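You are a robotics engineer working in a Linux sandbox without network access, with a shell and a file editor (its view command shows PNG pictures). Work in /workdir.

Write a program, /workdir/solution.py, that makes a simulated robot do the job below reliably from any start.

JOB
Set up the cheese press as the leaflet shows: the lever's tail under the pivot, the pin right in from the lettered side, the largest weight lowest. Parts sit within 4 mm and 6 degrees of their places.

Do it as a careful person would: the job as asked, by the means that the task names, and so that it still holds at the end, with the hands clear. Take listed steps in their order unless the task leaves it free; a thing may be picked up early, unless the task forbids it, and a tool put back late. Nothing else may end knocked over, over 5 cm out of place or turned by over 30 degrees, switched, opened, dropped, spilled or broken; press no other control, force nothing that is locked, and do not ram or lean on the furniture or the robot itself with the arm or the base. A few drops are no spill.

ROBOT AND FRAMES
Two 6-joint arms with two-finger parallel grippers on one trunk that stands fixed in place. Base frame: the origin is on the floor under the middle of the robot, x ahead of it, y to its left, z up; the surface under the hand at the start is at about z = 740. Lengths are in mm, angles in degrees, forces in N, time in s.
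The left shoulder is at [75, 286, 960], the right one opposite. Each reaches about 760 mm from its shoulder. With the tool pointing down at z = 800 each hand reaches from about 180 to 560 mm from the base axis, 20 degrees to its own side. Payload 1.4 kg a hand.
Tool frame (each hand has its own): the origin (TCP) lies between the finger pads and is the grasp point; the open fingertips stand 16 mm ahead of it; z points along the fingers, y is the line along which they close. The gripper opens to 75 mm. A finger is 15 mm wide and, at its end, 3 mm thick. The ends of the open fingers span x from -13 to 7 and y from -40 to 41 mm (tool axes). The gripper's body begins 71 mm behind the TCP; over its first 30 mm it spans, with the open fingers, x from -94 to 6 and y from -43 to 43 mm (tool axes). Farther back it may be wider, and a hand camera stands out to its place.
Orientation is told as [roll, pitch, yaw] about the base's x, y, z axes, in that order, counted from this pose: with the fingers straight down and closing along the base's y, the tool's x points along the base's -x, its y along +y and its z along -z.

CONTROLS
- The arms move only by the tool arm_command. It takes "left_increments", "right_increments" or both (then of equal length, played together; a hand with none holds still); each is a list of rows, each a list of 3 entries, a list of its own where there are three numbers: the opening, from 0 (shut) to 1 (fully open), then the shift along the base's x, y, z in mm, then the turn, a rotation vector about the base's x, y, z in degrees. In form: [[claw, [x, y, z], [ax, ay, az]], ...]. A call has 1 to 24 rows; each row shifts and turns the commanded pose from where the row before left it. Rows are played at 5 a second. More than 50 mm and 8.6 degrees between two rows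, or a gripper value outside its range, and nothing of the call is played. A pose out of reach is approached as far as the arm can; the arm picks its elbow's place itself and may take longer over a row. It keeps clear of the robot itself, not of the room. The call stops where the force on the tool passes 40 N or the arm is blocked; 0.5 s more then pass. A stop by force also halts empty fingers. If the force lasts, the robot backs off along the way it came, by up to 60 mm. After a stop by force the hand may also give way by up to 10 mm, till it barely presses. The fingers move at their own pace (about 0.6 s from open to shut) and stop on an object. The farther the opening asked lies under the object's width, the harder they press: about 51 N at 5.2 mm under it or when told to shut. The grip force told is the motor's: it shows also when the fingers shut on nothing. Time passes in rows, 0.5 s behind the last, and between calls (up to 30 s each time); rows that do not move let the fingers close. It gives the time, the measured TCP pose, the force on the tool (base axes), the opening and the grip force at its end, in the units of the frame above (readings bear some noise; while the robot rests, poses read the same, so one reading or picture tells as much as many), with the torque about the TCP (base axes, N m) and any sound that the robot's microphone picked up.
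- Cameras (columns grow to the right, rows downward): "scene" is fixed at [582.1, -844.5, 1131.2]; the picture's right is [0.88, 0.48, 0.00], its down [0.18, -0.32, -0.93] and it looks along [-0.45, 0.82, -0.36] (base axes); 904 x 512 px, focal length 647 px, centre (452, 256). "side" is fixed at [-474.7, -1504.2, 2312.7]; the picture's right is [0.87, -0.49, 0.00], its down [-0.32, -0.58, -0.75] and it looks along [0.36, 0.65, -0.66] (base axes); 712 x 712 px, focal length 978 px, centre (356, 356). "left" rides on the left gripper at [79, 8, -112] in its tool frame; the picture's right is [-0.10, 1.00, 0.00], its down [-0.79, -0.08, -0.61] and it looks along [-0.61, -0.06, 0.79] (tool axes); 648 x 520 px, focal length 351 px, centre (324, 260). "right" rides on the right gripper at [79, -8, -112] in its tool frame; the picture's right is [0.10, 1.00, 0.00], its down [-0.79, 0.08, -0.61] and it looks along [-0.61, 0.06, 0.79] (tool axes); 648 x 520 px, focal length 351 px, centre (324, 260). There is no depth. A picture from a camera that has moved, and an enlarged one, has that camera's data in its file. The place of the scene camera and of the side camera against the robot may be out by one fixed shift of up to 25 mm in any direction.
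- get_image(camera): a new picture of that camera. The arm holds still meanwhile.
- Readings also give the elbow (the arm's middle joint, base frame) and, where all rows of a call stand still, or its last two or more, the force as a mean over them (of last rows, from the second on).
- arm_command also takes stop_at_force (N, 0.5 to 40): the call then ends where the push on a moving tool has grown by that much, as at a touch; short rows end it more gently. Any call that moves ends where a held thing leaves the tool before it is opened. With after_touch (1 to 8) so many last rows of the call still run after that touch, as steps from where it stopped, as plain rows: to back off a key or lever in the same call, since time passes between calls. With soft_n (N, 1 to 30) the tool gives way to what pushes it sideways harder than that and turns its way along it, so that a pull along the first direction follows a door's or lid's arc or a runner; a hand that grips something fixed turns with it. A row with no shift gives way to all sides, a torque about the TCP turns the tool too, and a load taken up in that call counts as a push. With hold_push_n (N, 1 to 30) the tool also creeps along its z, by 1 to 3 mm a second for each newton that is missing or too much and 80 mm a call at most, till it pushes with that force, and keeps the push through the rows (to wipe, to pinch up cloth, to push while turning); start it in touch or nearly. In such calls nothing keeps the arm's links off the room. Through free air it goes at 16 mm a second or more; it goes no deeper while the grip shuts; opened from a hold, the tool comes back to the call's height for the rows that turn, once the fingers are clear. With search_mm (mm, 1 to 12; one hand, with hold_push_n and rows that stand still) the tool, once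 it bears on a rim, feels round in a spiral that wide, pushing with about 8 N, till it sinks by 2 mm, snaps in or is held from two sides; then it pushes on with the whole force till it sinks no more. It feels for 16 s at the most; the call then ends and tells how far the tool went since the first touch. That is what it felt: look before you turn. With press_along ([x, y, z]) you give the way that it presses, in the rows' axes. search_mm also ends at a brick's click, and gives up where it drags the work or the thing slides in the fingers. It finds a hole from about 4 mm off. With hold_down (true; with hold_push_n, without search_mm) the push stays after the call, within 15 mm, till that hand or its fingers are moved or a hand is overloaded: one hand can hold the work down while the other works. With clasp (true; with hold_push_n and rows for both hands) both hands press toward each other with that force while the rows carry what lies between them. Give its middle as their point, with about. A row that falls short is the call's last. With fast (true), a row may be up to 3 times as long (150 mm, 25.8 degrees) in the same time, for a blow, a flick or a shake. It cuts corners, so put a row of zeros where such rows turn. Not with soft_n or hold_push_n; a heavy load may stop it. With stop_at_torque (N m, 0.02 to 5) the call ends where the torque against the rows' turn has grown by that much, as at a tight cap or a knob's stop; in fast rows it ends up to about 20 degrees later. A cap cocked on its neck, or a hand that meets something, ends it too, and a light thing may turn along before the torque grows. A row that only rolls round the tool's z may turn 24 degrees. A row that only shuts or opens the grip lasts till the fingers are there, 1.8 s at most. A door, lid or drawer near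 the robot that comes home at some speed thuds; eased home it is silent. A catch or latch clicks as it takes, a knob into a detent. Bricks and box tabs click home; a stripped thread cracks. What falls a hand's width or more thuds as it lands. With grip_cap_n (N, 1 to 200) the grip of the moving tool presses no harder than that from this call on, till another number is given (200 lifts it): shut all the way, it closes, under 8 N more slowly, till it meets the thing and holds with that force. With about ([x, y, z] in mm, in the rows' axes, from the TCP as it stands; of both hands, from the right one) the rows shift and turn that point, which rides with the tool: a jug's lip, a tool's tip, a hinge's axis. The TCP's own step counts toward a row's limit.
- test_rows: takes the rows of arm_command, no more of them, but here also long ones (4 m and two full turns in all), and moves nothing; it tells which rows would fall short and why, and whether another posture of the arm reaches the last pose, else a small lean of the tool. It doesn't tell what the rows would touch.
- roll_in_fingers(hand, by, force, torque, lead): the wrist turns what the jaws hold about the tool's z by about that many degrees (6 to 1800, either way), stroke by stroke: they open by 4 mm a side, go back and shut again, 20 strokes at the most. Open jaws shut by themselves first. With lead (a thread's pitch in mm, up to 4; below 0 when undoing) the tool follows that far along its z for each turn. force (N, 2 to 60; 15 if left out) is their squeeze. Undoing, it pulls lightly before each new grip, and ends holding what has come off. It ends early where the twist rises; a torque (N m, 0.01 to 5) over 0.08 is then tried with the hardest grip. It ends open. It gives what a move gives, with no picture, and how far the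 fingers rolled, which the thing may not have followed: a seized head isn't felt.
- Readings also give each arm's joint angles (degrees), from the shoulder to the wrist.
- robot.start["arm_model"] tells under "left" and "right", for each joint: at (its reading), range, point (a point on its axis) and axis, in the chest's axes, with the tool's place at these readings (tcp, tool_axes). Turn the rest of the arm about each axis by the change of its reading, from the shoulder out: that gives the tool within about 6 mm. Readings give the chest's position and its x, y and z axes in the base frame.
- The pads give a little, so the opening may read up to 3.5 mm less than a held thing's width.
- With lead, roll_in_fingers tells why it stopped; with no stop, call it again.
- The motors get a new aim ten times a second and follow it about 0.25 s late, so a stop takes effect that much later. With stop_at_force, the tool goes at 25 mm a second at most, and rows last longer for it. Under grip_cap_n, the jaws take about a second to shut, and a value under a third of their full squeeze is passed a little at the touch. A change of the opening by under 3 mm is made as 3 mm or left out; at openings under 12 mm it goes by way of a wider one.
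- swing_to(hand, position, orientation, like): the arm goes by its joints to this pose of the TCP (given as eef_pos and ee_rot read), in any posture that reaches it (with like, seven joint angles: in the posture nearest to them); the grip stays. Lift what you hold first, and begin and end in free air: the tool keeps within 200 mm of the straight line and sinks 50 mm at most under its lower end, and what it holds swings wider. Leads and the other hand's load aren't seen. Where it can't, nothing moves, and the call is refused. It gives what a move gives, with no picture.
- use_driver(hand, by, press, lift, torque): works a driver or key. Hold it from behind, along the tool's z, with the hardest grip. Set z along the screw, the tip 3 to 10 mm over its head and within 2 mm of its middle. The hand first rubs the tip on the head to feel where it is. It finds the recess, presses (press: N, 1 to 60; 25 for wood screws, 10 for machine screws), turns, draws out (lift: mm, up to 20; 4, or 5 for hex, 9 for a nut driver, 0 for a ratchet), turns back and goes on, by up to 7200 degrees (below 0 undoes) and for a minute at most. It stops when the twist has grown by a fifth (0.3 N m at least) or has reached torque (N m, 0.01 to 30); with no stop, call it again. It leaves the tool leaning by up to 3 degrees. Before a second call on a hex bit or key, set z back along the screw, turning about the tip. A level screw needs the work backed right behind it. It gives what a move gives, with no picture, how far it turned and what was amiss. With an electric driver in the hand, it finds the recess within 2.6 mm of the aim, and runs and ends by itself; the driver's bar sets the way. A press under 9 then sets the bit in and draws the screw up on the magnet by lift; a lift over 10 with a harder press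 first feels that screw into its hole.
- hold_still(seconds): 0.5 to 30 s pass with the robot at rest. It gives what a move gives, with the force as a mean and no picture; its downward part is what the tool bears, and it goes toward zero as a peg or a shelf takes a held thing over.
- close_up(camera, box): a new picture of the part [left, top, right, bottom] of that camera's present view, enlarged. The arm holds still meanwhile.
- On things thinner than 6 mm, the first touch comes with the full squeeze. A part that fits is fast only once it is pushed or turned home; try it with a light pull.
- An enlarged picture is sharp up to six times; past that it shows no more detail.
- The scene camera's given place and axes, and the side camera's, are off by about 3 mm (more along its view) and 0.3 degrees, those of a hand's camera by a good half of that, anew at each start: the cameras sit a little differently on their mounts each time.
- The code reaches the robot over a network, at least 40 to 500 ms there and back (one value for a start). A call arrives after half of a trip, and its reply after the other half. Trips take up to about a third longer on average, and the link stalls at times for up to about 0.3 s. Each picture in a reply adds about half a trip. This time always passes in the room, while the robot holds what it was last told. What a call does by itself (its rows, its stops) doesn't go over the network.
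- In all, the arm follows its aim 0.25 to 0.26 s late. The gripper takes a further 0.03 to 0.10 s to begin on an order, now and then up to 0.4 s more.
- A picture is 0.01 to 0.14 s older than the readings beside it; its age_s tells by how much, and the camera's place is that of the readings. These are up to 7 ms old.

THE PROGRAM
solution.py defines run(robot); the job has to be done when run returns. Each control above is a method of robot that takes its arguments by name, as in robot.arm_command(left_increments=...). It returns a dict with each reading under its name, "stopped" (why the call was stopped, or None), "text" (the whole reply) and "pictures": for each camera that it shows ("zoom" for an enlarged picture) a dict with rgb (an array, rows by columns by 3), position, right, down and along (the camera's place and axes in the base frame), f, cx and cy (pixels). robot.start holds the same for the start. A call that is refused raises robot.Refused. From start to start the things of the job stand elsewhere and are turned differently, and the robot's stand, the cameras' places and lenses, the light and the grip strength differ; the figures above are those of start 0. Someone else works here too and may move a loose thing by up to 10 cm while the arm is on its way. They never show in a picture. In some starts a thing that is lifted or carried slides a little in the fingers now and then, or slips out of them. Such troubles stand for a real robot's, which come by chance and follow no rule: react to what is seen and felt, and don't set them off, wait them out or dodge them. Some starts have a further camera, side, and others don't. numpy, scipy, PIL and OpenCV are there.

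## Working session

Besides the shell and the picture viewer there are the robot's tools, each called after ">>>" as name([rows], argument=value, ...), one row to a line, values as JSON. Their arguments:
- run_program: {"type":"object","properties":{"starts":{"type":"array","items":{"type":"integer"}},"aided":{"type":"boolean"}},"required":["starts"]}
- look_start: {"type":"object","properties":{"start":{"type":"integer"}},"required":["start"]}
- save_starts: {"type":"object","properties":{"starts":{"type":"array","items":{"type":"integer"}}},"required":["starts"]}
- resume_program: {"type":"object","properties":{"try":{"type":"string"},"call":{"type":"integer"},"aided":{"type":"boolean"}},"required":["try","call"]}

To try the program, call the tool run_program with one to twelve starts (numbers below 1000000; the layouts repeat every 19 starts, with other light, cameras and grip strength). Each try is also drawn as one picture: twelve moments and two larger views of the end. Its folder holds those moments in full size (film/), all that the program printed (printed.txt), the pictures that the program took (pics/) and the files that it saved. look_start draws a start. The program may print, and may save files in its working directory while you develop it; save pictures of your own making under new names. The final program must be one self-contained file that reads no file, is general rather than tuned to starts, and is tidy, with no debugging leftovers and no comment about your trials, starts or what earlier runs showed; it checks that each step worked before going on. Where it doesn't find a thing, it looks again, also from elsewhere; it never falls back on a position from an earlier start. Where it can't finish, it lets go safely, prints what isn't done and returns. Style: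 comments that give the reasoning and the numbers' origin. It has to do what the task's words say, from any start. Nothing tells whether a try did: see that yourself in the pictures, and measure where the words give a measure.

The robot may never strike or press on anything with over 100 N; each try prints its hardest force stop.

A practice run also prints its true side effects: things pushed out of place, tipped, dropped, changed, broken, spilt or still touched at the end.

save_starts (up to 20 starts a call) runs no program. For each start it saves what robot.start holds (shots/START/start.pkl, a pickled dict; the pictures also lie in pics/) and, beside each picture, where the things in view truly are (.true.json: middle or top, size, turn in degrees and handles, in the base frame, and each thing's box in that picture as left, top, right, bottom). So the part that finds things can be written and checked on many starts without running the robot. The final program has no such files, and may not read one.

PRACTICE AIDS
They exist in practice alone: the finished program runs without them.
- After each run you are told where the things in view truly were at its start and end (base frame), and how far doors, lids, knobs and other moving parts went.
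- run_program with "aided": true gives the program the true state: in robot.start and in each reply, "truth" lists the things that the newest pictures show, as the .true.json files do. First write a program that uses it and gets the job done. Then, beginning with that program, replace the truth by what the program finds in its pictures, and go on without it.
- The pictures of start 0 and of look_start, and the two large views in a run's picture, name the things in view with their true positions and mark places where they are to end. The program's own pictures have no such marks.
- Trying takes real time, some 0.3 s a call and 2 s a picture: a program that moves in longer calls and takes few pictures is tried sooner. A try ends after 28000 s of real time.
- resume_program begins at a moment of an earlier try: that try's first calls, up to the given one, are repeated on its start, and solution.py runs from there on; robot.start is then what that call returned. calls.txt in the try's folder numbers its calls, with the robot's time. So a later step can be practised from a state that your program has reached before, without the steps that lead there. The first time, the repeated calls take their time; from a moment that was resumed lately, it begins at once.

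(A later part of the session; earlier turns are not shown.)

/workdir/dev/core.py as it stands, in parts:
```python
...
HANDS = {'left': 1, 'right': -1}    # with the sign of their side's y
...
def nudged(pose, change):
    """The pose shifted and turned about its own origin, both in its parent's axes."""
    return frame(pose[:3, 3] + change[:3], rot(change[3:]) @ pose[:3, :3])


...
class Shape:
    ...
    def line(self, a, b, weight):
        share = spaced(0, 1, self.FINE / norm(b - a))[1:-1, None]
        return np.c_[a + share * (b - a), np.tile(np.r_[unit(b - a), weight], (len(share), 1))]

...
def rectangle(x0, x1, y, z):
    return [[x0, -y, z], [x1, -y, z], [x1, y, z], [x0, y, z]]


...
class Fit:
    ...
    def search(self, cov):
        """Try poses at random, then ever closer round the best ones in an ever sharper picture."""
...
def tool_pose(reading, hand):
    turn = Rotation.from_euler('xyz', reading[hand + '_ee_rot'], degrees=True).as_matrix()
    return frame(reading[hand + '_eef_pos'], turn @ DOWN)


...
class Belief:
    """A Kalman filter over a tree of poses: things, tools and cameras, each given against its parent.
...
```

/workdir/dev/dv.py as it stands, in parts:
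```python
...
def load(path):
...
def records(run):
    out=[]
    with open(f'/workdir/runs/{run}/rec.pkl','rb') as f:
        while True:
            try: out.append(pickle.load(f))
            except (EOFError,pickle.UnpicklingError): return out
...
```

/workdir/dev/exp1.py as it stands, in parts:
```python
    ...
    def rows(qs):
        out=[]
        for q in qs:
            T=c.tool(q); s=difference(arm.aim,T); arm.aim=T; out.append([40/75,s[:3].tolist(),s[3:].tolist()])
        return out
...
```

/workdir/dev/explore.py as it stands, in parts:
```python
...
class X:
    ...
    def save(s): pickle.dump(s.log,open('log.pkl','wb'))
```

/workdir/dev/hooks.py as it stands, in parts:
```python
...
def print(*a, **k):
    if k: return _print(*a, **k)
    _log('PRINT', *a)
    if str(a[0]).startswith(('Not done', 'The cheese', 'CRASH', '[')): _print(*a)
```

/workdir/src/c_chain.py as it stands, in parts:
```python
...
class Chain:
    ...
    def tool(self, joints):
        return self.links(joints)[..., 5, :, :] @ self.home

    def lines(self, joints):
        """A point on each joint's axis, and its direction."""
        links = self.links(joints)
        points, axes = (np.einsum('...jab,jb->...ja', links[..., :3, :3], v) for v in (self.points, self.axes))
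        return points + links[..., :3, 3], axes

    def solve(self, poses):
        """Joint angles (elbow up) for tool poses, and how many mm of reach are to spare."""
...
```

```bash
cd /workdir; cat src/c_chain.py; cd dev; cat > t102.py <<'EOF'
"""collect per-call joint data: commanded change, measured change, torques before/after"""
from dv import *
import glob,os
out={}
for path in sorted(glob.glob('/workdir/runs/038_*/rec.pkl')):
    run=path.split('/')[-2]; R=records(run); st=R[0][1]; w=Belief(st); prev=st; rows={h:[] for h in HANDS}
    cmd={h:tool_pose(st,h) for h in HANDS}; n=0
    def tau(rep,h,q):
        ch=w.chains[h]; p,a=ch.lines(q); t=ch.tool(q)[:3,3]
        return (np.cross(a,t-p)/1000)@np.array(rep[h+'_wrist_force'])+a@np.array(rep[h+'_torque'])
    for r in R:
        if r[0] in('call','pic'): n+=1
        if r[0]!='call': continue
        _,k,kw,rep=r
        for h in HANDS:
            inc=kw.get(h+'_increments')
            if k=='arm_command' and inc and not rep['stopped']:
                ch=w.chains[h]; c0=cmd[h]
                for _,s,t in inc: cmd[h]=nudged(cmd[h],np.r_[s,t])
                q0,q1=ch.solve(tool_pose(prev,h))[0],ch.solve(tool_pose(rep,h))[0]
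                rows[h].append(np.r_[n,ch.solve(c0)[0],ch.solve(cmd[h])[0],q0,q1,tau(prev,h,q0),tau(rep,h,q1),rep[h+'_wrist_force'],rep[h+'_opening'],inc[0][0],len(inc)])
        prev=rep
    out[run]={h:np.array(v) for h,v in rows.items()}; print(run,{h:len(v) for h,v in rows.items()},flush=True)
pickle.dump(out,open('/tmp/joints.pkl','wb'))
EOF
OMP_NUM_THREADS=1 python3 t102.py
```

```text
# -------------------------------------------------------------------------------------- kinematics

class Chain:
    """One arm: a turning base, three parallel joints, and a wrist that swings and rolls."""
    USED = [0, 1, 3, 4, 5, 6]   # the third entry of the readings is no joint

    def __init__(self, model, chest):
        self.points = apply(chest, model['point'])[self.USED]
        self.axes = unit(np.array(model['axis'])[self.USED] @ chest[:3, :3].T)
        self.zero = np.array(model['at'])[self.USED]
        self.low, self.high = np.array(model['range'])[self.USED].T
        self.home = chest @ frame(model['tcp'], np.transpose(model['tool_axes']))
        # The last two axes meet in the wrist point.
        self.wrist = self.points[5] + self.axes[5] * ((self.points[4] - self.points[5]) @ self.axes[5])

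    def links(self, joints):
        """How each link has moved from the model's posture: (..., 6, 4, 4)."""
        turns = np.asarray(joints) - self.zero
        poses = [np.eye(4)]
        for j in range(6):
            poses.append(poses[-1] @ hinge(self.points[j], self.axes[j], turns[..., j]))
        return np.stack(poses[1:], -3)

    def tool(self, joints):
        return self.links(joints)[..., 5, :, :] @ self.home

    def lines(self, joints):
        """A point on each joint's axis, and its direction."""
        links = self.links(joints)
        points, axes = (np.einsum('...jab,jb->...ja', links[..., :3, :3], v) for v in (self.points, self.axes))
        return points + links[..., :3, 3], axes

    def solve(self, poses):
        """Joint angles (elbow up) for tool poses, and how many mm of reach are to spare."""
        p, a = self.points, self.axes
        change = poses @ inv(self.home)
        wrist = apply(change, self.wrist)
        ahead = np.cross(a[1], Z)
        aside = np.clip((self.wrist - p[0]) @ a[1] / norm((wrist - p[0])[..., :2]), -1, 1)
        base = angle_about(a[0], ahead, wrist - p[0]) - np.degrees(np.arcsin(aside)) * a[0][2]
        change = hinge(p[0], a[0], -base) @ change
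        last = change[..., :3, :3] @ a[5]
        swing = np.degrees(np.arcsin(np.clip(last @ a[1], -1, 1)) - np.arcsin(a[5] @ a[1]))
        swing = swing * np.sign(np.cross(a[4], a[5]) @ a[1])
        swung = hinge(p[4], a[4], swing)
        pitch = angle_about(a[1], swung[..., :3, :3] @ a[5], last)
        pitched = hinge(p[3], a[1], pitch)
        rest = inv(pitched @ swung) @ change
        roll = angle_about(a[5], a[4], rest[..., :3, :3] @ a[4])
        span = apply(change, self.wrist) - apply(pitched, self.wrist) + p[3] - p[1]
        upper, fore = p[2] - p[1], p[3] - p[2]
        cosine = (norm(span) ** 2 - upper @ upper - fore @ fore) / (2 * norm(upper) * norm(fore))
        elbow = np.degrees(np.arccos(np.clip(cosine, -1, 1))) - angle_about(a[1], upper, fore)
        shoulder = angle_about(a[1], apply(hinge(p[2], a[1], elbow), p[3]) - p[1], span)
        joints = self.zero + np.stack([base, shoulder, elbow, pitch - shoulder - elbow, swing, roll], -1)
        middle = (self.low + self.high) / 2
        return wrap(joints - middle) + middle, norm(upper) + norm(fore) - norm(span)

    def freedom(self, joints):
        """Degrees to the nearest joint limit."""
        return np.minimum(joints - self.low, self.high - joints).min(-1)

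    def balls(self, joints):
        """Upper arm, forearm and wrist motors as balls (..., n, 4); sizes as seen in the pictures."""
        links = self.links(joints)
        p = [apply(links[..., j, :, :], self.points[j]) for j in range(6)]
        wrist = apply(links[..., 4, :, :], self.wrist)
        centres = [p[1] + (p[2] - p[1]) * t for t in (0.4, 0.6, 0.8, 1)]
        centres += [p[2] + (p[3] - p[2]) * t for t in (0.2, 0.4, 0.6, 0.8, 1)]
        centres += [(p[3] + p[4]) / 2, p[4] + (p[4] - wrist) * 0.5, wrist]
        centres = np.stack(centres, -2)
        radii = np.array([35, 35, 40, 55, 45, 32, 32, 35, 45, 40, 42, 35.0])
        return np.concatenate([centres, np.broadcast_to(radii[:, None], centres.shape[:-1] + (1,))], -1)


038_start1007 {'left': 85, 'right': 164}
038_start2014 {'left': 91, 'right': 311}
038_start3040 {'left': 88, 'right': 174}
038_start3044 {'left': 62, 'right': 213}
038_start3047 {'left': 74, 'right': 150}
038_start3048 {'left': 74, 'right': 156}
038_start3050 {'left': 76, 'right': 154}
038_start3051 {'left': 64, 'right': 198}
038_start3052 {'left': 90, 'right': 172}
038_start3056 {'left': 85, 'right': 145}
038_start3057 {'left': 102, 'right': 155}
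038_start3058 {'left': 163, 'right': 104}
```

```bash
cd /workdir/dev; cat > t103.py <<'EOF'
import pickle,numpy as np
from PIL import Image,ImageDraw
D=pickle.load(open('/tmp/joints.pkl','rb'))
np.set_printoptions(precision=2,suppress=True,linewidth=200)
W=260; runs=[('038_start3057','right'),('038_start3057','left'),('038_start3058','left'),('038_start2014','right')]
im=Image.new('RGB',(W*6,W*len(runs)),'white'); d=ImageDraw.Draw(im)
for r,(run,h) in enumerate(runs):
    A=D[run][h]; c0,c1,q0,q1,t0,t1=[A[:,1+6*i:7+6*i] for i in range(6)]
    small=(abs(c1-c0).max(1)<4)&(abs(c1-c0).max(1)>0.01)
    for j in range(6):
        x=((c1-c0)-(q1-q0))[small,j]; y=(t1-t0)[small,j]
        k=(x@y)/(x@x); 
        print(run,h,j,'K %.2f Nm/deg'%k,'resid deg %.2f'%np.std(x-y/k),'sd %.2f'%x.std(),'tau pct',np.percentile(t1[small,j],[5,25,50,75,95]))
        d.rectangle([W*j,W*r,W*j+W-1,W*r+W-1],outline='black'); d.line([W*j+W/2,W*r,W*j+W/2,W*r+W],fill='grey'); d.line([W*j,W*r+W/2,W*j+W,W*r+W/2],fill='grey')
        # lead after if the joint had stuck, against motion
        u=(t0[small,j]/k+(c1-c0)[small,j]); v=(q1-q0)[small,j]
        for a,b in zip(u,v):
            px,py=W*j+W/2+a*W/6,W*r+W/2-b*W/6
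            if abs(a)<3 and abs(b)<3: d.ellipse([px-1.5,py-1.5,px+1.5,py+1.5],fill='red')
im.save('/workdir/m.png')
EOF
python3 t103.py
```

```text
038_start3057 right 0 K -0.43 Nm/deg resid deg 0.81 sd 0.09 tau pct [-0.75 -0.36 -0.11  0.07  0.31]
038_start3057 right 1 K -1.61 Nm/deg resid deg 0.70 sd 0.25 tau pct [-2.43 -0.98 -0.23  0.69  1.06]
038_start3057 right 2 K -0.67 Nm/deg resid deg 2.42 sd 0.27 tau pct [-2.13 -0.92 -0.15  0.78  1.89]
038_start3057 right 3 K 0.33 Nm/deg resid deg 2.99 sd 0.50 tau pct [-0.93 -0.36  0.16  0.65  1.2 ]
038_start3057 right 4 K 0.11 Nm/deg resid deg 1.52 sd 0.21 tau pct [-0.22 -0.11 -0.02  0.08  0.18]
038_start3057 right 5 K -0.09 Nm/deg resid deg 1.96 sd 0.23 tau pct [-0.21 -0.08 -0.01  0.09  0.17]
038_start3057 left 0 K -0.97 Nm/deg resid deg 0.48 sd 0.08 tau pct [-0.64 -0.24 -0.11  0.14  0.33]
038_start3057 left 1 K -1.45 Nm/deg resid deg 0.92 sd 0.26 tau pct [-2.43 -1.06 -0.13  0.71  1.62]
038_start3057 left 2 K 0.26 Nm/deg resid deg 7.66 sd 0.37 tau pct [-2.65 -1.97 -0.55  0.85  2.53]
038_start3057 left 3 K 0.77 Nm/deg resid deg 1.80 sd 0.44 tau pct [-1.92 -1.36 -0.17  0.61  1.7 ]
038_start3057 left 4 K 0.00 Nm/deg resid deg 33.99 sd 0.20 tau pct [-0.15 -0.02  0.06  0.18  0.3 ]
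038_start3057 left 5 K -0.19 Nm/deg resid deg 0.64 sd 0.23 tau pct [-0.2  -0.14 -0.04  0.06  0.18]
038_start3058 left 0 K -0.22 Nm/deg resid deg 1.27 sd 0.13 tau pct [-0.28 -0.04  0.08  0.25  0.47]
038_start3058 left 1 K -0.28 Nm/deg resid deg 2.02 sd 0.20 tau pct [-0.82 -0.33  0.03  0.61  0.95]
038_start3058 left 2 K -1.29 Nm/deg resid deg 0.78 sd 0.24 tau pct [-1.5  -0.64  0.03  1.42  2.14]
038_start3058 left 3 K -0.26 Nm/deg resid deg 2.64 sd 0.35 tau pct [-1.19 -0.36  0.13  0.91  1.38]
038_start3058 left 4 K 0.12 Nm/deg resid deg 1.10 sd 0.27 tau pct [-0.19 -0.13 -0.03  0.05  0.15]
038_start3058 left 5 K -0.02 Nm/deg resid deg 4.86 sd 0.26 tau pct [-0.19 -0.05 -0.01  0.03  0.17]
038_start2014 right 0 K -0.42 Nm/deg resid deg 0.87 sd 0.11 tau pct [-0.66 -0.29 -0.09  0.1   0.37]
038_start2014 right 1 K -0.10 Nm/deg resid deg 9.77 sd 0.21 tau pct [-3.03 -0.48  0.04  0.52  2.05]
038_start2014 right 2 K -1.11 Nm/deg resid deg 1.39 sd 0.32 tau pct [-2.77 -0.69  0.28  1.08  2.32]
038_start2014 right 3 K 0.18 Nm/deg resid deg 5.29 sd 0.37 tau pct [-1.19 -0.32  0.24  0.76  1.51]
038_start2014 right 4 K -0.08 Nm/deg resid deg 1.98 sd 0.32 tau pct [-0.33 -0.11 -0.01  0.07  0.18]
038_start2014 right 5 K -0.03 Nm/deg resid deg 5.11 sd 0.27 tau pct [-0.18 -0.07 -0.    0.1   0.2 ]
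```

View /workdir/m.png

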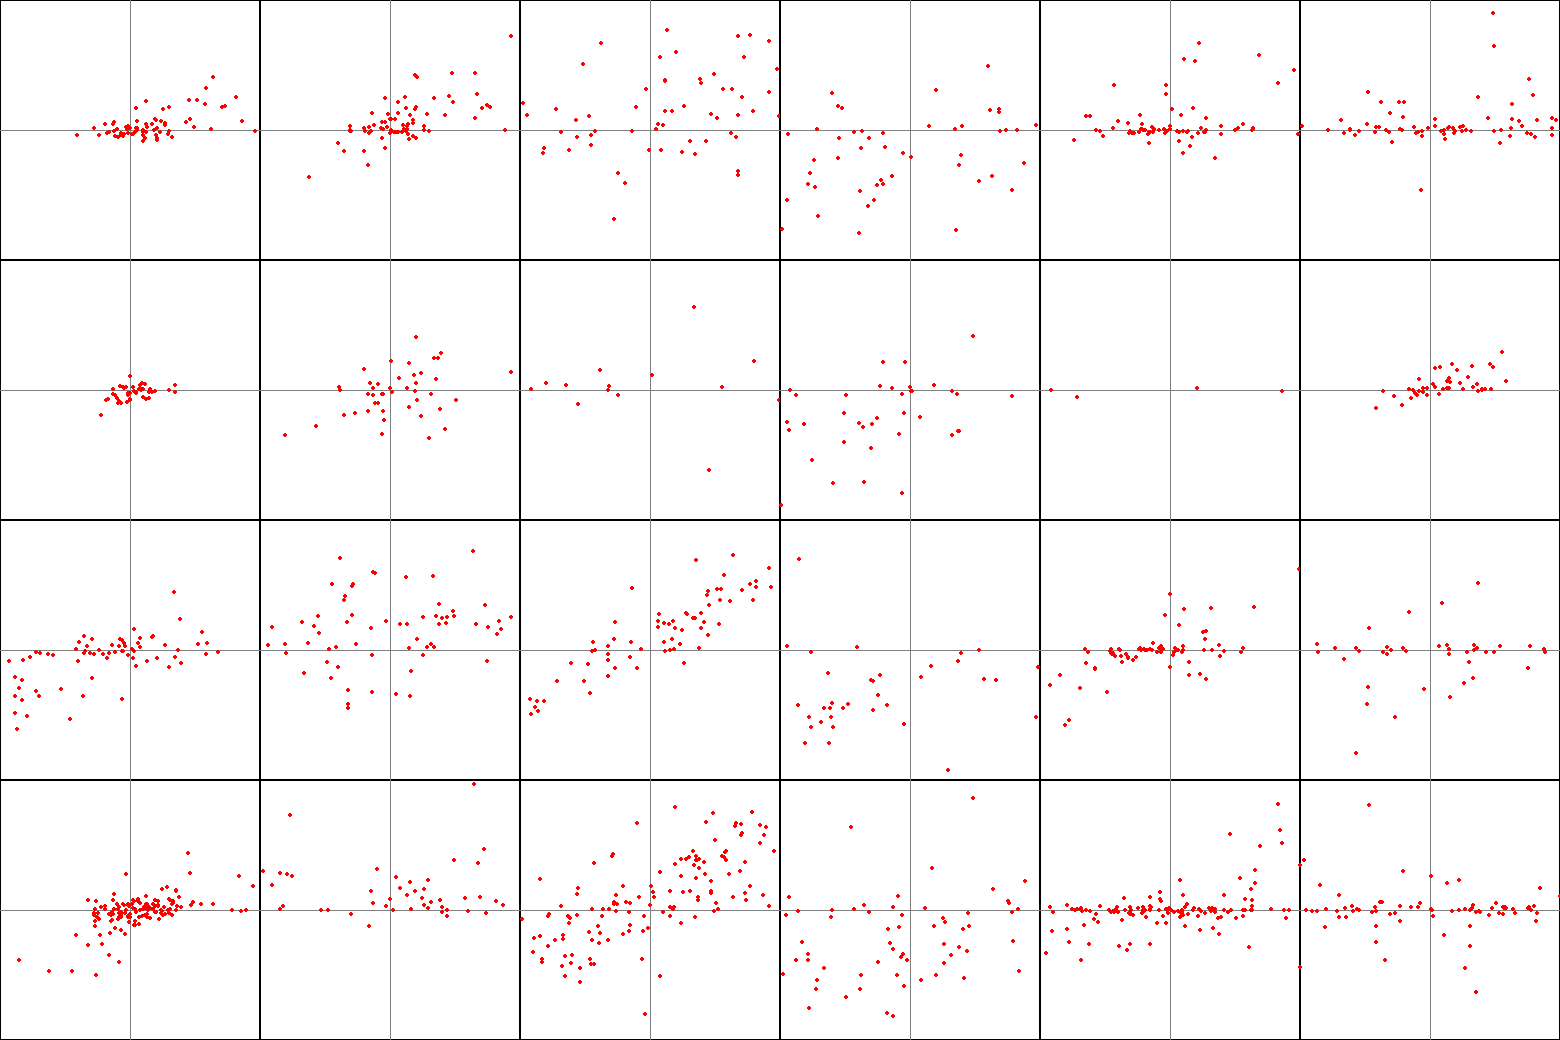

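```bash
cd /workdir/dev; cat > t104.py <<'EOF'
import pickle,numpy as np
from PIL import Image,ImageDraw
D=pickle.load(open('/tmp/joints.pkl','rb'))
np.set_printoptions(precision=2,suppress=True,linewidth=200)
W=260; runs=[('038_start3057','right'),('038_start3057','left'),('038_start3058','left'),('038_start2014','right')]
im=Image.new('RGB',(W*6,W*len(runs)),'white'); d=ImageDraw.Draw(im)
for r,(run,h) in enumerate(runs):
    A=D[run][h]; c0,c1,q0,q1,t0,t1=[A[:,1+6*i:7+6*i] for i in range(6)]
    small=(abs(c1-c0).max(1)<4)&(abs(c1-c0).max(1)>0.01)
    for j in range(6):
        e=(c1-q1)[small,j]; m=np.median(e)
        print(run,h,j,'e pct',np.percentile(e,[5,25,50,75,95]))
        d.rectangle([W*j,W*r,W*j+W-1,W*r+W-1],outline='black'); d.line([W*j+W/2,W*r,W*j+W/2,W*r+W],fill='grey'); d.line([W*j,W*r+W/2,W*j+W,W*r+W/2],fill='grey')
        u=(c1-q0)[small,j]-m; v=(q1-q0)[small,j]
        for a,b in zip(u,v):
            px,py=W*j+W/2+a*W/5,W*r+W/2-b*W/5
            if abs(a)<2.5 and abs(b)<2.5: d.ellipse([px-1.5,py-1.5,px+1.5,py+1.5],fill='red')
im.save('/workdir/m.png')
A=D['038_start3057']['right']; c0,c1,q0,q1,t0,t1=[A[:,1+6*i:7+6*i] for i in range(6)]
for i in range(len(A)):
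    if 385<A[i,0]<450: print(int(A[i,0]),'dc',(c1-c0)[i],'dq',(q1-q0)[i],'e',(c1-q1)[i])
EOF
python3 t104.py
```

```text
038_start3057 right 0 e pct [-0.11 -0.02  0.06  0.15  0.25]
038_start3057 right 1 e pct [-0.63 -0.33 -0.13  0.1   0.46]
038_start3057 right 2 e pct [-0.35 -0.02  0.22  0.41  0.61]
038_start3057 right 3 e pct [-1.53 -0.81 -0.28  0.2   0.63]
038_start3057 right 4 e pct [-0.94 -0.26  0.15  0.61  0.81]
038_start3057 right 5 e pct [-0.52 -0.14  0.34  0.58  0.9 ]
038_start3057 left 0 e pct [-0.12 -0.04  0.    0.06  0.1 ]
038_start3057 left 1 e pct [-0.8  -0.52 -0.13  0.2   0.41]
038_start3057 left 2 e pct [-0.33 -0.05  0.49  0.88  1.4 ]
038_start3057 left 3 e pct [-2.16 -1.56 -0.81 -0.39 -0.23]
038_start3057 left 4 e pct [-0.74 -0.45 -0.1   0.35  0.53]
038_start3057 left 5 e pct [-0.76 -0.46  0.19  0.56  0.85]
038_start3058 left 0 e pct [-0.46 -0.22 -0.07  0.08  0.28]
038_start3058 left 1 e pct [-0.44 -0.14  0.06  0.26  0.45]
038_start3058 left 2 e pct [-0.79 -0.35 -0.08  0.13  0.34]
038_start3058 left 3 e pct [-0.82 -0.42 -0.09  0.16  0.49]
038_start3058 left 4 e pct [-0.82 -0.26  0.11  0.41  0.87]
038_start3058 left 5 e pct [-1.04 -0.49 -0.06  0.07  0.24]
038_start2014 right 0 e pct [-0.4  -0.28 -0.2  -0.09  0.06]
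038_start2014 right 1 e pct [-0.25  0.01  0.18  0.44  0.84]
038_start2014 right 2 e pct [-0.35 -0.08  0.12  0.41  0.67]
038_start2014 right 3 e pct [-1.52 -1.   -0.69 -0.11  2.24]
038_start2014 right 4 e pct [-0.81 -0.41  0.03  0.26  2.11]
038_start2014 right 5 e pct [-0.81 -0.41 -0.08  0.35  0.53]
388 dc [ 0.23 -0.51  2.87 -2.02 -0.07  0.37] dq [ 0.14 -0.02  2.3  -1.17  0.04  0.09] e [ 0.11 -0.36  0.22 -0.29 -0.06 -0.07]
391 dc [ 0.15  0.08  0.63 -0.93 -0.09  0.28] dq [ 0.14  0.12  0.45 -0.56 -0.   -0.06] e [ 0.11 -0.39  0.41 -0.65 -0.16  0.26]
395 dc [ 0.04  0.12  0.81 -1.08 -0.2   0.17] dq [ 0.14 -0.05  0.75 -1.06 -0.06  0.05] e [ 0.02 -0.22  0.46 -0.68 -0.3   0.38]
398 dc [ 0.04  0.23  1.96 -2.2  -0.11  0.19] dq [-0.01 -0.08  2.2  -1.99 -0.17  0.08] e [ 0.06  0.09  0.22 -0.89 -0.24  0.48]
401 dc [ 0.72  0.9  -0.9   0.49  1.45  1.3 ] dq [ 0.66  0.84 -1.05  0.56  0.84  1.14] e [ 0.13  0.15  0.37 -0.95  0.37  0.64]
404 dc [ 0.16 -0.24 -0.34  0.58  0.    0.16] dq [ 0.2  -0.03 -0.03  0.01  0.14  0.31] e [ 0.09 -0.06  0.06 -0.38  0.24  0.5 ]
405 dc [ 0.58  0.69 -2.23  2.28  1.67  0.64] dq [ 0.52  0.65 -2.05  1.48  1.09  0.61] e [ 0.15 -0.02 -0.12  0.42  0.82  0.54]
408 dc [ 0.42  0.31 -1.3   1.94  1.18  0.37] dq [ 0.56  0.24 -1.04  1.62  1.39  0.64] e [ 0.01  0.05 -0.39  0.73  0.62  0.27]
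411 dc [ 0.07  0.09 -0.16  0.25  0.15 -0.  ] dq [ 0.1   0.11 -0.47  0.41  0.31 -0.01] e [-0.02  0.03 -0.08  0.58  0.45  0.27]
415 dc [-0.07  0.27  0.73 -0.51  0.16  1.  ] dq [-0.24  0.39  0.49  0.11 -0.07  0.38] e [ 0.15 -0.09  0.16 -0.04  0.68  0.89]
418 dc [ 0.03  0.14 -0.15 -0.24  0.34  0.8 ] dq [ 0.19  0.51 -0.51 -0.05  0.48  1.19] e [-0.   -0.46  0.51 -0.23  0.54  0.51]
421 dc [-0.    0.02  1.71 -1.73  0.   -0.  ] dq [-0.11 -0.49  2.   -1.05  0.2   0.  ] e [ 0.1   0.04  0.22 -0.9   0.34  0.5 ]
424 dc [ 0.51  0.79 -0.61 -0.3   0.91  0.41] dq [ 0.49  0.58 -0.76 -0.1   0.5   0.28] e [ 0.13  0.25  0.38 -1.11  0.75  0.63]
427 dc [ 0.01 -0.48  0.03  0.46 -0.    0.01] dq [-0.01 -0.03 -0.08  0.1   0.   -0.01] e [ 0.15 -0.2   0.48 -0.75  0.75  0.66]
428 dc [ 0.53  0.44 -1.56  1.48  0.93  0.59] dq [ 0.7   0.35 -1.22  0.48  1.05  0.77] e [-0.02 -0.12  0.14  0.26  0.63  0.48]
431 dc [ 0.2  -0.16 -0.74  1.72  0.37  0.05] dq [ 0.19  0.09 -0.76  1.7   0.34  0.24] e [-0.01 -0.37  0.16  0.28  0.66  0.29]
434 dc [ 0.02  0.14 -0.22  0.12  0.06 -0.02] dq [-0.06  0.04 -0.12  0.03 -0.08 -0.06] e [ 0.06 -0.27  0.06  0.37  0.8   0.33]
438 dc [ 0.02  0.32  0.08 -0.12  0.04  0.89] dq [ 0.04  0.18 -0.05  0.01  0.16  0.65] e [ 0.04 -0.13  0.19  0.24  0.69  0.58]
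441 dc [ 0.02  0.2   1.94 -2.14 -0.    0.02] dq [ 0.06  0.03  1.69 -0.63  0.28  0.03] e [-0.01  0.05  0.44 -1.27  0.41  0.56]
444 dc [ 0.27  1.19 -1.16 -0.3   0.5   0.54] dq [ 0.2   1.01 -0.95 -0.08  0.36  0.1 ] e [ 0.07  0.22  0.22 -1.49  0.55  1.01]
447 dc [ 0.76  0.54  1.06 -1.43  1.75  0.38] dq [ 0.59  0.79  0.94 -1.12  1.63  0.64] e [ 0.24 -0.03  0.35 -1.8   0.67  0.74]
```

View /workdir/m.png

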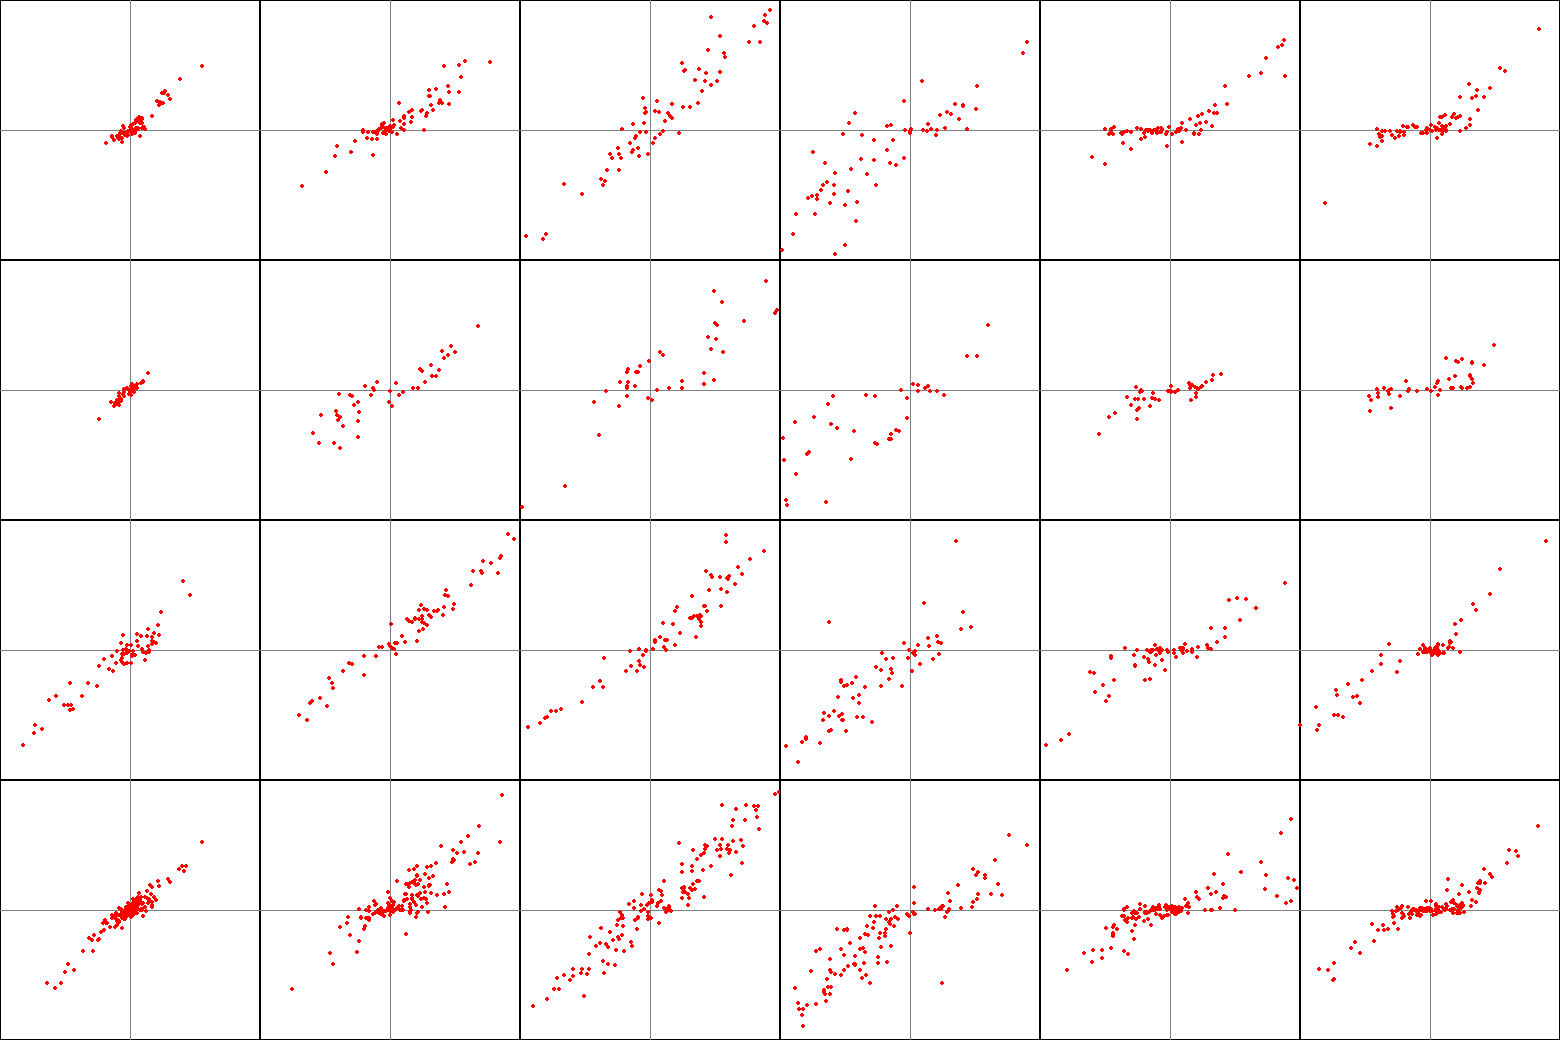

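```bash
cd /workdir/dev; cat > t105.py <<'EOF'
import glob,re,sys,collections,numpy as np
S=collections.defaultdict(list); drift=collections.defaultdict(list)
vec=lambda s: np.array(s.split(),float)
for f in sorted(glob.glob('/workdir/runs/0[23]*/log.txt')):
    run=f.split('/')[-2]
    if int(run[:3])<23: continue
    part=None; last=None; attempt=0; open_=None
    for l in open(f):
        m=re.search(r'== (bring|push|take) (\w+)',l)
        if m:
            if open_: S[open_].append(1); open_=None
            part=m[2] if m[1]=='bring' else None; attempt=0; last=None; home=None; seenT=0
        if part and 'PLAN' in l: home=' home ' in l
        if not part or not home: continue
        m=re.search(r'step (\w) was \[(.*?)\] miss \[(.*?)\]',l)
        if m:
            if m[1]=='T' and last=='f' and not open_ and (part!='lever' or abs(vec(m[2])[2])>5 and abs(vec(m[2])[0])<4):
                open_=(part,min(attempt,1)); d=vec(m[3])[:3]-0.3*vec(m[2]); drift[open_].append(np.hypot(*(d[1:3] if part=='pin' else d[:2])))
            if m[1]=='f' and open_ and last=='T': S[open_].append(1); open_=None
            last=m[1]
        if 'retreat' in l or 'FAIL' in l:
            if open_: S[open_].append(0); attempt+=1; open_=None
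for k in sorted(S): print(k,len(S[k]),'ok %.2f'%np.mean(S[k]),'drift rms %.1f'%np.sqrt(np.mean(np.square(drift[k]))))
EOF
python3 t105.py
```

```text
('follower', 0) 54 ok 0.98 drift rms 0.9
('follower', 1) 1 ok 1.00 drift rms 0.8
('large', 0) 48 ok 1.00 drift rms 0.8
('lever', 0) 74 ok 0.70 drift rms 1.7
('lever', 1) 29 ok 0.66 drift rms 2.3
('medium', 0) 48 ok 1.00 drift rms 0.9
('mold', 0) 54 ok 1.00 drift rms 1.2
('pan', 0) 54 ok 1.00 drift rms 1.0
('pin', 0) 49 ok 0.96 drift rms 1.4
('pin', 1) 2 ok 1.00 drift rms 1.3
('plate', 0) 54 ok 1.00 drift rms 1.0
('plunger', 0) 51 ok 1.00 drift rms 0.9
```

```bash
cd /workdir; grep -n "==\|PRINT\|HOME\|LEFT\|fault\|PLAN\|FINAL\|STOP" runs/038_start2014/log.txt | cut -c1-170 | sed -n 18,140p
```

```text
112:1144 295.0 c129    HOME mold true [-0.   0.6 31. ] est-true [ 0.1 -0.2 -0.1] turn [  -0.3   -0.5 -150. ]
113:1144 295.0 c129 == take follower
114:1145 295.0 c129 PLAN follower right cost 0.0 home pad [ 0.   0.  24.8] lean -0
123:1162 307.2 c134 PRINT follower: the follower is not where it was
124:1165 314.1 c135 == locate follower
127:1170 314.1 c136 == take follower
128:1172 314.1 c136 PLAN follower right cost 0.0 home pad [ 0.   0.  24.8] lean -0
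135:1210 341.0 c148 == bring follower
136:1210 341.0 c148 PLAN follower right cost 0.0 home pad [-0.1 -0.1 24.7] lean 0
164:1333 392.4 c177    LEFT follower true [-0.1 -0.4 76. ] est-true [ 0.7 -0.1  0.2]
169:1341 396.4 c180    HOME follower true [-0.1 -0.4 76. ] est-true [ 0.3 -0.5  0.4] turn [-0.3  0.1 30.1]
170:1341 396.4 c180 == take plunger
171:1343 396.4 c180 PLAN plunger right cost 0.1 home pad [ 0.   0.  56.2] lean 12
177:1375 417.9 c189 == bring plunger
178:1375 417.9 c189 PLAN plunger right cost 0.0 home pad [-1.1  0.  56. ] lean 12
221:1598 493.0 c234    LEFT plunger true [-0.1 -0.4 88. ] est-true [ 2.  -0.2  0.6]
226:1606 497.0 c237    HOME plunger true [-0.1 -0.4 88. ] est-true [ 1.6 -0.2  0.8] turn [-0.1 -0.2 -0.1]
227:1606 497.0 c237 == take lever
228:1608 497.0 c237 PLAN lever left cost 0.9 home pad [70.  0. 19.] lean 22
235:1647 529.6 c251 == bring lever
236:1647 529.6 c251 PLAN lever left cost 0.1 home pad [71.  -0.1 19.1] lean 22
325:2061 661.1 c338    LEFT lever true [  3.1   1.9 137. ] est-true [-3.1 -1.2  1.8]
330:2070 665.0 c341    fault lever 1.02 [ 0.8  1.6 -0.3] [-0.1  0.1  0.3]
331:2070 665.0 c341 == take lever
332:2079 665.0 c341 PLAN lever right cost 0.2 home pad [55.   0.  16.8] lean -0
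337:2117 697.2 c351 == push lever 14
354:2187 719.2 c366    LEFT lever true [  4.    0.8 137. ] est-true [-2.2 -1.4  1.1]
359:2196 723.3 c369    HOME lever true [  4.    0.8 137. ] est-true [-2.4 -0.4  1.3] turn [0.7 0.5 0.1]
360:2196 723.3 c369 == take pin
361:2248 723.3 c369 PLAN pin right cost 15.2 down [ 274.9 -348.6  759. ] pad [18.   0.   1.7] lean -22
369:2321 777.5 c384 == bring pin
370:2354 777.5 c384 PLAN pin right cost 7.8 down [ 274.6 -348.7  759. ] pad [17.2  0.   2.8] lean -22
380:2414 812.4 c394    LEFT pin true [364.3 -54.8  19. ] est-true [-2.   2.6  0.9]
385:2421 816.4 c397 == take pin
386:2423 816.4 c397 PLAN pin right cost 0.5 home pad [-13.   0.   3.] lean 22
393:2455 837.6 c407 == bring pin
394:2455 837.6 c407 PLAN pin right cost 1.7 home pad [-12.6  -0.    2.3] lean 22
399:2492 855.4 c414    fault lever 2.53 [ 4.1  1.4 -1.5] [0.1 0.7 0.3]
404:2506 862.2 c417 == bring pin
405:2508 862.2 c417 PLAN pin right cost 7.2 down [245.9 208.6 759. ] pad [-12.6  -0.    2.4] lean 22
415:2552 888.6 c429    LEFT pin true [-194.7  -81.8   19. ] est-true [ 0.7 -1.4  0.3]
416:2552 888.6 c429    LEFT pin true [-194.7  -81.8   19. ] est-true [ 0.7 -1.4  0.3]
421:2558 892.6 c432    fault lever 2.81 [ 4.4  1.9 -1.9] [0.1 0.9 0.7]
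422:2558 892.6 c432    fault lever 2.81 [ 4.4  1.9 -1.9] [0.1 0.9 0.7]
423:2558 892.6 c432 == take lever
424:2561 892.6 c432 PLAN lever right cost 0.2 home pad [55.   0.  16.8] lean -0
430:2596 919.6 c443 == push lever 14
453:2714 954.0 c465    LEFT lever true [  0.    0.1 137. ] est-true [ 0.5 -0.1  0.9]
458:2722 958.0 c468    HOME lever true [  0.    0.1 137. ] est-true [-0.1  0.1  0.6] turn [-0.6 -0.1 -0.2]
459:2722 958.0 c468 == take pin
460:2724 958.0 c468 PLAN pin right cost 0.8 home pad [-13.    0.    3.5] lean 30
467:2753 982.3 c479 == bring pin
468:2753 982.3 c479 PLAN pin right cost 0.5 home pad [-12.4   0.1   2. ] lean 30
503:2913 1045.0 c514    LEFT pin true [ -0.5 -15.4 150. ] est-true [0.5 1.4 0.3]
510:2933 1058.1 c521    HOME pin true [ -0.5 -15.4 150. ] est-true [ 0.8 -0.5 -0.3] turn [ 1.9 -0.8 91.5]
511:2933 1058.1 c521    fault lever 1.36 [-0.9  2.3 -1.4] [0.4 0.6 0.9]
512:2933 1058.1 c521    fault lever 1.36 [-0.9  2.3 -1.4] [0.4 0.6 0.9]
513:2933 1058.1 c521 == take lever
514:2935 1058.1 c521 PLAN lever right cost 0.1 home pad [55.   0.  16.8] lean -0
520:2962 1081.1 c531 == push lever 14
540:3046 1108.6 c549    LEFT lever true [  3.   -0.1 137. ] est-true [-1.2 -0.2  1.3]
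545:3053 1112.6 c552    fault lever 0.83 [ 1.4 -0.3 -1.4] [ 0.   0.6 -0.1]
546:3053 1112.6 c552    HOME lever true [  3.   -0.1 137. ] est-true [-1.  -0.1  1.2] turn [ 0.   0.6 -0.1]
547:3053 1112.6 c552 == take large weight
548:3054 1112.6 c552 PLAN large weight right cost 0.4 home pad [ 0.   0.  10.7] lean 12
556:3088 1144.3 c566 == bring large weight
557:3088 1144.3 c566 PLAN large weight right cost 0.0 home pad [ 0.7  0.1 11.2] lean 12
591:3215 1200.1 c601    LEFT large weight true [171.1  -1.3 161. ] est-true [-0.2  2.1  0.5]
596:3222 1204.1 c604    HOME large weight true [171.1  -1.3 161. ] est-true [ 0.1  1.8 -0.9] turn [  -0.3    1.  -119.5]
597:3222 1204.1 c604 == take medium weight
598:3223 1204.1 c604 PLAN medium weight right cost 0.1 home pad [ 0.   0.  10.7] lean 12
605:3253 1229.4 c616 == bring medium weight
606:3253 1229.4 c616 PLAN medium weight right cost 0.0 home pad [-0.7 -0.1 10.5] lean 12
648:3412 1290.8 c657    LEFT medium weight true [172.1  -0.4 174. ] est-true [-1.2  1.7 -2.5]
653:3418 1294.8 c660    fault medium weight 1.10 [ 0.  -0.7  2.2] [-0.3 -1.1 60.4]
654:3418 1294.8 c660 == take medium weight
655:3419 1294.8 c660 PLAN medium weight right cost 0.8 home pad [ 0.   0.  10.7] lean 12
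661:3439 1312.5 c669 == push medium weight 8
700:3604 1350.7 c697    LEFT medium weight true [172.3   1.6 174. ] est-true [ 0.4 -0.7 -3.3]
705:3613 1354.7 c700    fault medium weight 1.14 [-0.2 -0.1  2.3] [   1.1   -0.3 -135.1]
706:3613 1354.7 c700 == take medium weight
707:3615 1354.7 c700 PLAN medium weight right cost 0.7 home pad [ 0.   0.  10.7] lean 12
712:3632 1370.2 c707 == push medium weight 8
751:3824 1409.6 c735    LEFT medium weight true [171.4   3.7 174. ] est-true [ 1.4 -0.3 -3.5]
756:3833 1413.6 c738    fault medium weight 0.95 [0.1 0.2 1.8] [-0.2 -1.  45.2]
757:3833 1413.6 c738    HOME medium weight true [171.3   2.7 174. ] est-true [ 0.8  1.4 -0.9] turn [ 0.6  0.9 46.6]
758:3833 1413.6 c738    fault lever 2.20 [ 1.   3.8 -5.1] [0.  2.  1.4]
759:3833 1413.6 c738    fault lever 2.20 [ 1.   3.8 -5.1] [0.  2.  1.4]
760:3833 1413.6 c738 == take lever
761:3834 1413.6 c738 PLAN lever right cost 0.2 home pad [55.   0.  16.8] lean -0
767:3869 1444.3 c751 == push lever 14
814:4242 1510.1 c797    LEFT lever true [  4.9  -1.2 136. ] est-true [1.  0.7 1.7]
819:4247 1511.2 c800    fault lever 3.50 [ 5.9 -0.5 -2.7] [ 0.8  1.1 -0.1]
820:4247 1511.2 c800 == take lever
821:4248 1511.2 c800 PLAN lever right cost 0.1 home pad [55.   0.  16.8] lean -0
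826:4273 1528.3 c807 == push lever 14
861:4533 1573.6 c840    LEFT lever true [ -0.1  -0.9 136. ] est-true [0.3 0.3 3. ]
866:4539 1577.5 c843    HOME lever true [ -0.1  -0.9 136. ] est-true [0.2 0.2 2.8] turn [-0.2  1.6 -0.1]
867:4539 1577.5 c843 == take small weight
868:4540 1577.5 c843 PLAN small weight right cost 0.8 home pad [ 0.   0.  11.5] lean 22
875:4578 1607.9 c857 == bring small weight
876:4578 1607.9 c857 PLAN small weight right cost 0.3 home pad [-0.7  0.  11.1] lean 22
883:4592 1613.7 c860 PRINT small weight: the base has moved
885:4594 1613.7 c861 == locate base
898:4681 1647.7 c873 == bring small weight
899:4681 1647.7 c873 PLAN small weight right cost 0.0 home pad [-0.5  0.  11.5] lean 20
924:4787 1700.7 c898    LEFT small weight true [171.1  -0.3 188. ] est-true [ 0.2  0.3 -0.2]
929:4793 1704.7 c901    HOME small weight true [171.1  -0.3 188. ] est-true [0.  0.7 0. ] turn [  -1.1    0.6 -104.8]
930:4793 1704.7 c901    fault lever 0.85 [-0.9  0.7 -3.4] [-0.1  1.4  0.3]
933:4796 1710.9 c903    fault lever 0.85 [-0.9  0.7 -3.4] [-0.1  1.4  0.3]
934:4796 1710.9 c903 FINAL pan true [-0.   0.6 22. ] est-true [0.6 0.2 0.2]
935:4796 1710.9 c903 FINAL plate true [-0.   0.6 26. ] est-true [ 0.8 -0.5  0. ]
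936:4796 1710.9 c903 FINAL mold true [-0.   0.6 31. ] est-true [2.4 0.3 1.2]
937:4796 1710.9 c903 FINAL follower true [-1.   0.7 75. ] est-true [ 0.5 -0.1  1.4]
938:4796 1710.9 c903 FINAL plunger true [-1.   0.7 87. ] est-true [0.6 0.2 1.1]
939:4796 1710.9 c903 FINAL lever true [  0.    0.1 136. ] est-true [-0.5  0.2  1.2]
940:4796 1710.9 c903 FINAL pin true [  0.5 -19.4 149. ] est-true [-0.5  2.9  1. ]
941:4796 1710.9 c903 FINAL large weight true [169.2  -0.2 160. ] est-true [ 0.6  1.7 -0.3]
942:4796 1710.9 c903 FINAL medium weight true [170.1  -0.3 174. ] est-true [ 0.4  1.  -0.4]
943:4796 1710.9 c903 FINAL small weight true [171.1  -0.3 188. ] est-true [0.  0.7 0. ]
945:4796 1710.9 c903 PRINT The cheese press is set up.
```

```bash
cd /workdir; for s in 2014 3044 3048 3051 1007 3058; do echo "--- $s"; grep -n "find follower\|find pan\|PRINT" runs/038_start$s/log.txt | cut -c1-170; done; sed -n 113,128p runs/038_start2014/log.txt | cut -c1-170
```

```text
--- 2014
2: 122  55.7 c25 find follower True (array([ 332.7, -307.3,  743.3]), 'tilt 1') [ 335. -305.  750.]
3: 155  55.7 c25 find pan True (array([218.3, 235. , 748.9]), 'tilt 1') [222. 231. 750.]
123:1162 307.2 c134 PRINT follower: the follower is not where it was
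126:1170 314.1 c136 find follower True (array([ 273.2, -326.3,  750. ]), 'tilt 0') [ 281. -330.  750.]
883:4592 1613.7 c860 PRINT small weight: the base has moved
945:4796 1710.9 c903 PRINT The cheese press is set up.
--- 3044
2:  90  53.0 c25 find follower True (array([ 483.4, -244.5,  743.6]), 'tilt 0') [ 487. -248.  750.]
3:  93  53.0 c25 find pan True (array([339.7, 239.6, 744.1]), 'tilt 0') [340. 240. 750.]
132:1063 291.9 c141 PRINT follower: the follower is not where it was
135:1073 299.4 c143 find follower True (array([ 425.5, -270. ,  750.3]), 'tilt 0') [ 426. -271.  750.]
565:2998 1119.1 c582 PRINT The cheese press is set up.
--- 3048
2: 142  54.4 c25 find follower True (array([ 382. , -304.5,  742.7]), 'tilt 2') [ 385. -305.  750.]
3: 150  54.4 c25 find pan True (array([265.6, 232.2, 744.4]), 'tilt 0') [267. 232. 750.]
119:1317 285.4 c128 PRINT follower: the follower is not where it was
122:1325 293.1 c130 find follower True (array([ 331.6, -299.2,  750. ]), 'tilt 0') [ 331. -298.  750.]
510:3092 1014.0 c507 PRINT The cheese press is set up.
--- 3051
2: 133  52.4 c25 find follower True (array([ 433.1, -300.8,  742.1]), 'tilt 1') [ 435. -305.  750.]
3: 150  52.4 c25 find pan True (array([298.5, 163.8, 745.4]), 'tilt 1') [300. 162. 750.]
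126:1026 269.8 c133 PRINT follower: the follower is not where it was
129:1035 276.8 c135 find follower True (array([ 339.5, -298.1,  750.3]), 'tilt 0') [ 339. -298.  750.]
546:2911 1047.5 c559 PRINT The cheese press is set up.
--- 1007
2: 104  55.7 c25 find follower True (array([ 331.8, -306.4,  744.1]), 'tilt 2') [ 335. -305.  750.]
3: 121  55.7 c25 find pan True (array([218.3, 233.9, 745.5]), 'tilt 0') [222. 231. 750.]
116:1094 314.8 c136 PRINT follower: the right arm stopped short (stopped in row 10 (right hand): the held thing left the tool; the commanded pose is now the measured one)
119:1104 318.8 c138 find follower True (array([ 337.5, -304.3,  750.4]), 'tilt 0') [ 338. -304.  750.]
525:3014 1108.7 c538 PRINT The cheese press is set up.
--- 3058
2: 119  47.9 c24 find follower True (array([ 386.7, -152.7,  743.8]), 'tilt 1') [ 385. -155.  750.]
3: 158  47.9 c24 find pan True (array([248.8, 371.6, 745.1]), 'tilt 2') [250. 365. 750.]
27:1049  86.3 c30 PRINT pan: the pan is not where it was
30:1059  92.3 c32 find pan True (array([286.1, 400.9, 749. ]), 'tilt 1') [286. 401. 750.]
573:3346 1070.9 c582 PRINT The cheese press is set up.
1144 295.0 c129 == take follower
1145 295.0 c129 PLAN follower right cost 0.0 home pad [ 0.   0.  24.8] lean -0
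1157 307.2 c132 look#56 r follo:0.02! plung:0.74 rightB:0.95 small:0.66 base:0.64 holde:0.65 leafl:0.39!
1157 307.2 c132    wide follower 6.0 False
1160 307.2 c133 zoom#57 r follo:0.02! rightB:0.96 holde:0.66 plung:0.68 base:0.00!
1160 307.2 c133    wide follower 1.0 False
1162 307.2 c134 zoom#58 s 
1162 307.2 c134    glanced true [335. -64.  10.] est-true [-22.4  56.8   0.5]
1162 307.2 c134    wide follower 1.0 False
1162 307.2 c134 FAIL in take the follower is not where it was
1162 307.2 c134 PRINT follower: the follower is not where it was
1165 314.1 c135 == locate follower
1167 314.1 c136 look#59 r plung:0.69 rightB:0.94 small:0.71 base:0.61 leafl:0.54 holde:0.61
1170 314.1 c136 find follower True (array([ 273.2, -326.3,  750. ]), 'tilt 0') [ 281. -330.  750.]
1170 314.1 c136 == take follower
1172 314.1 c136 PLAN follower right cost 0.0 home pad [ 0.   0.  24.8] lean -0
```

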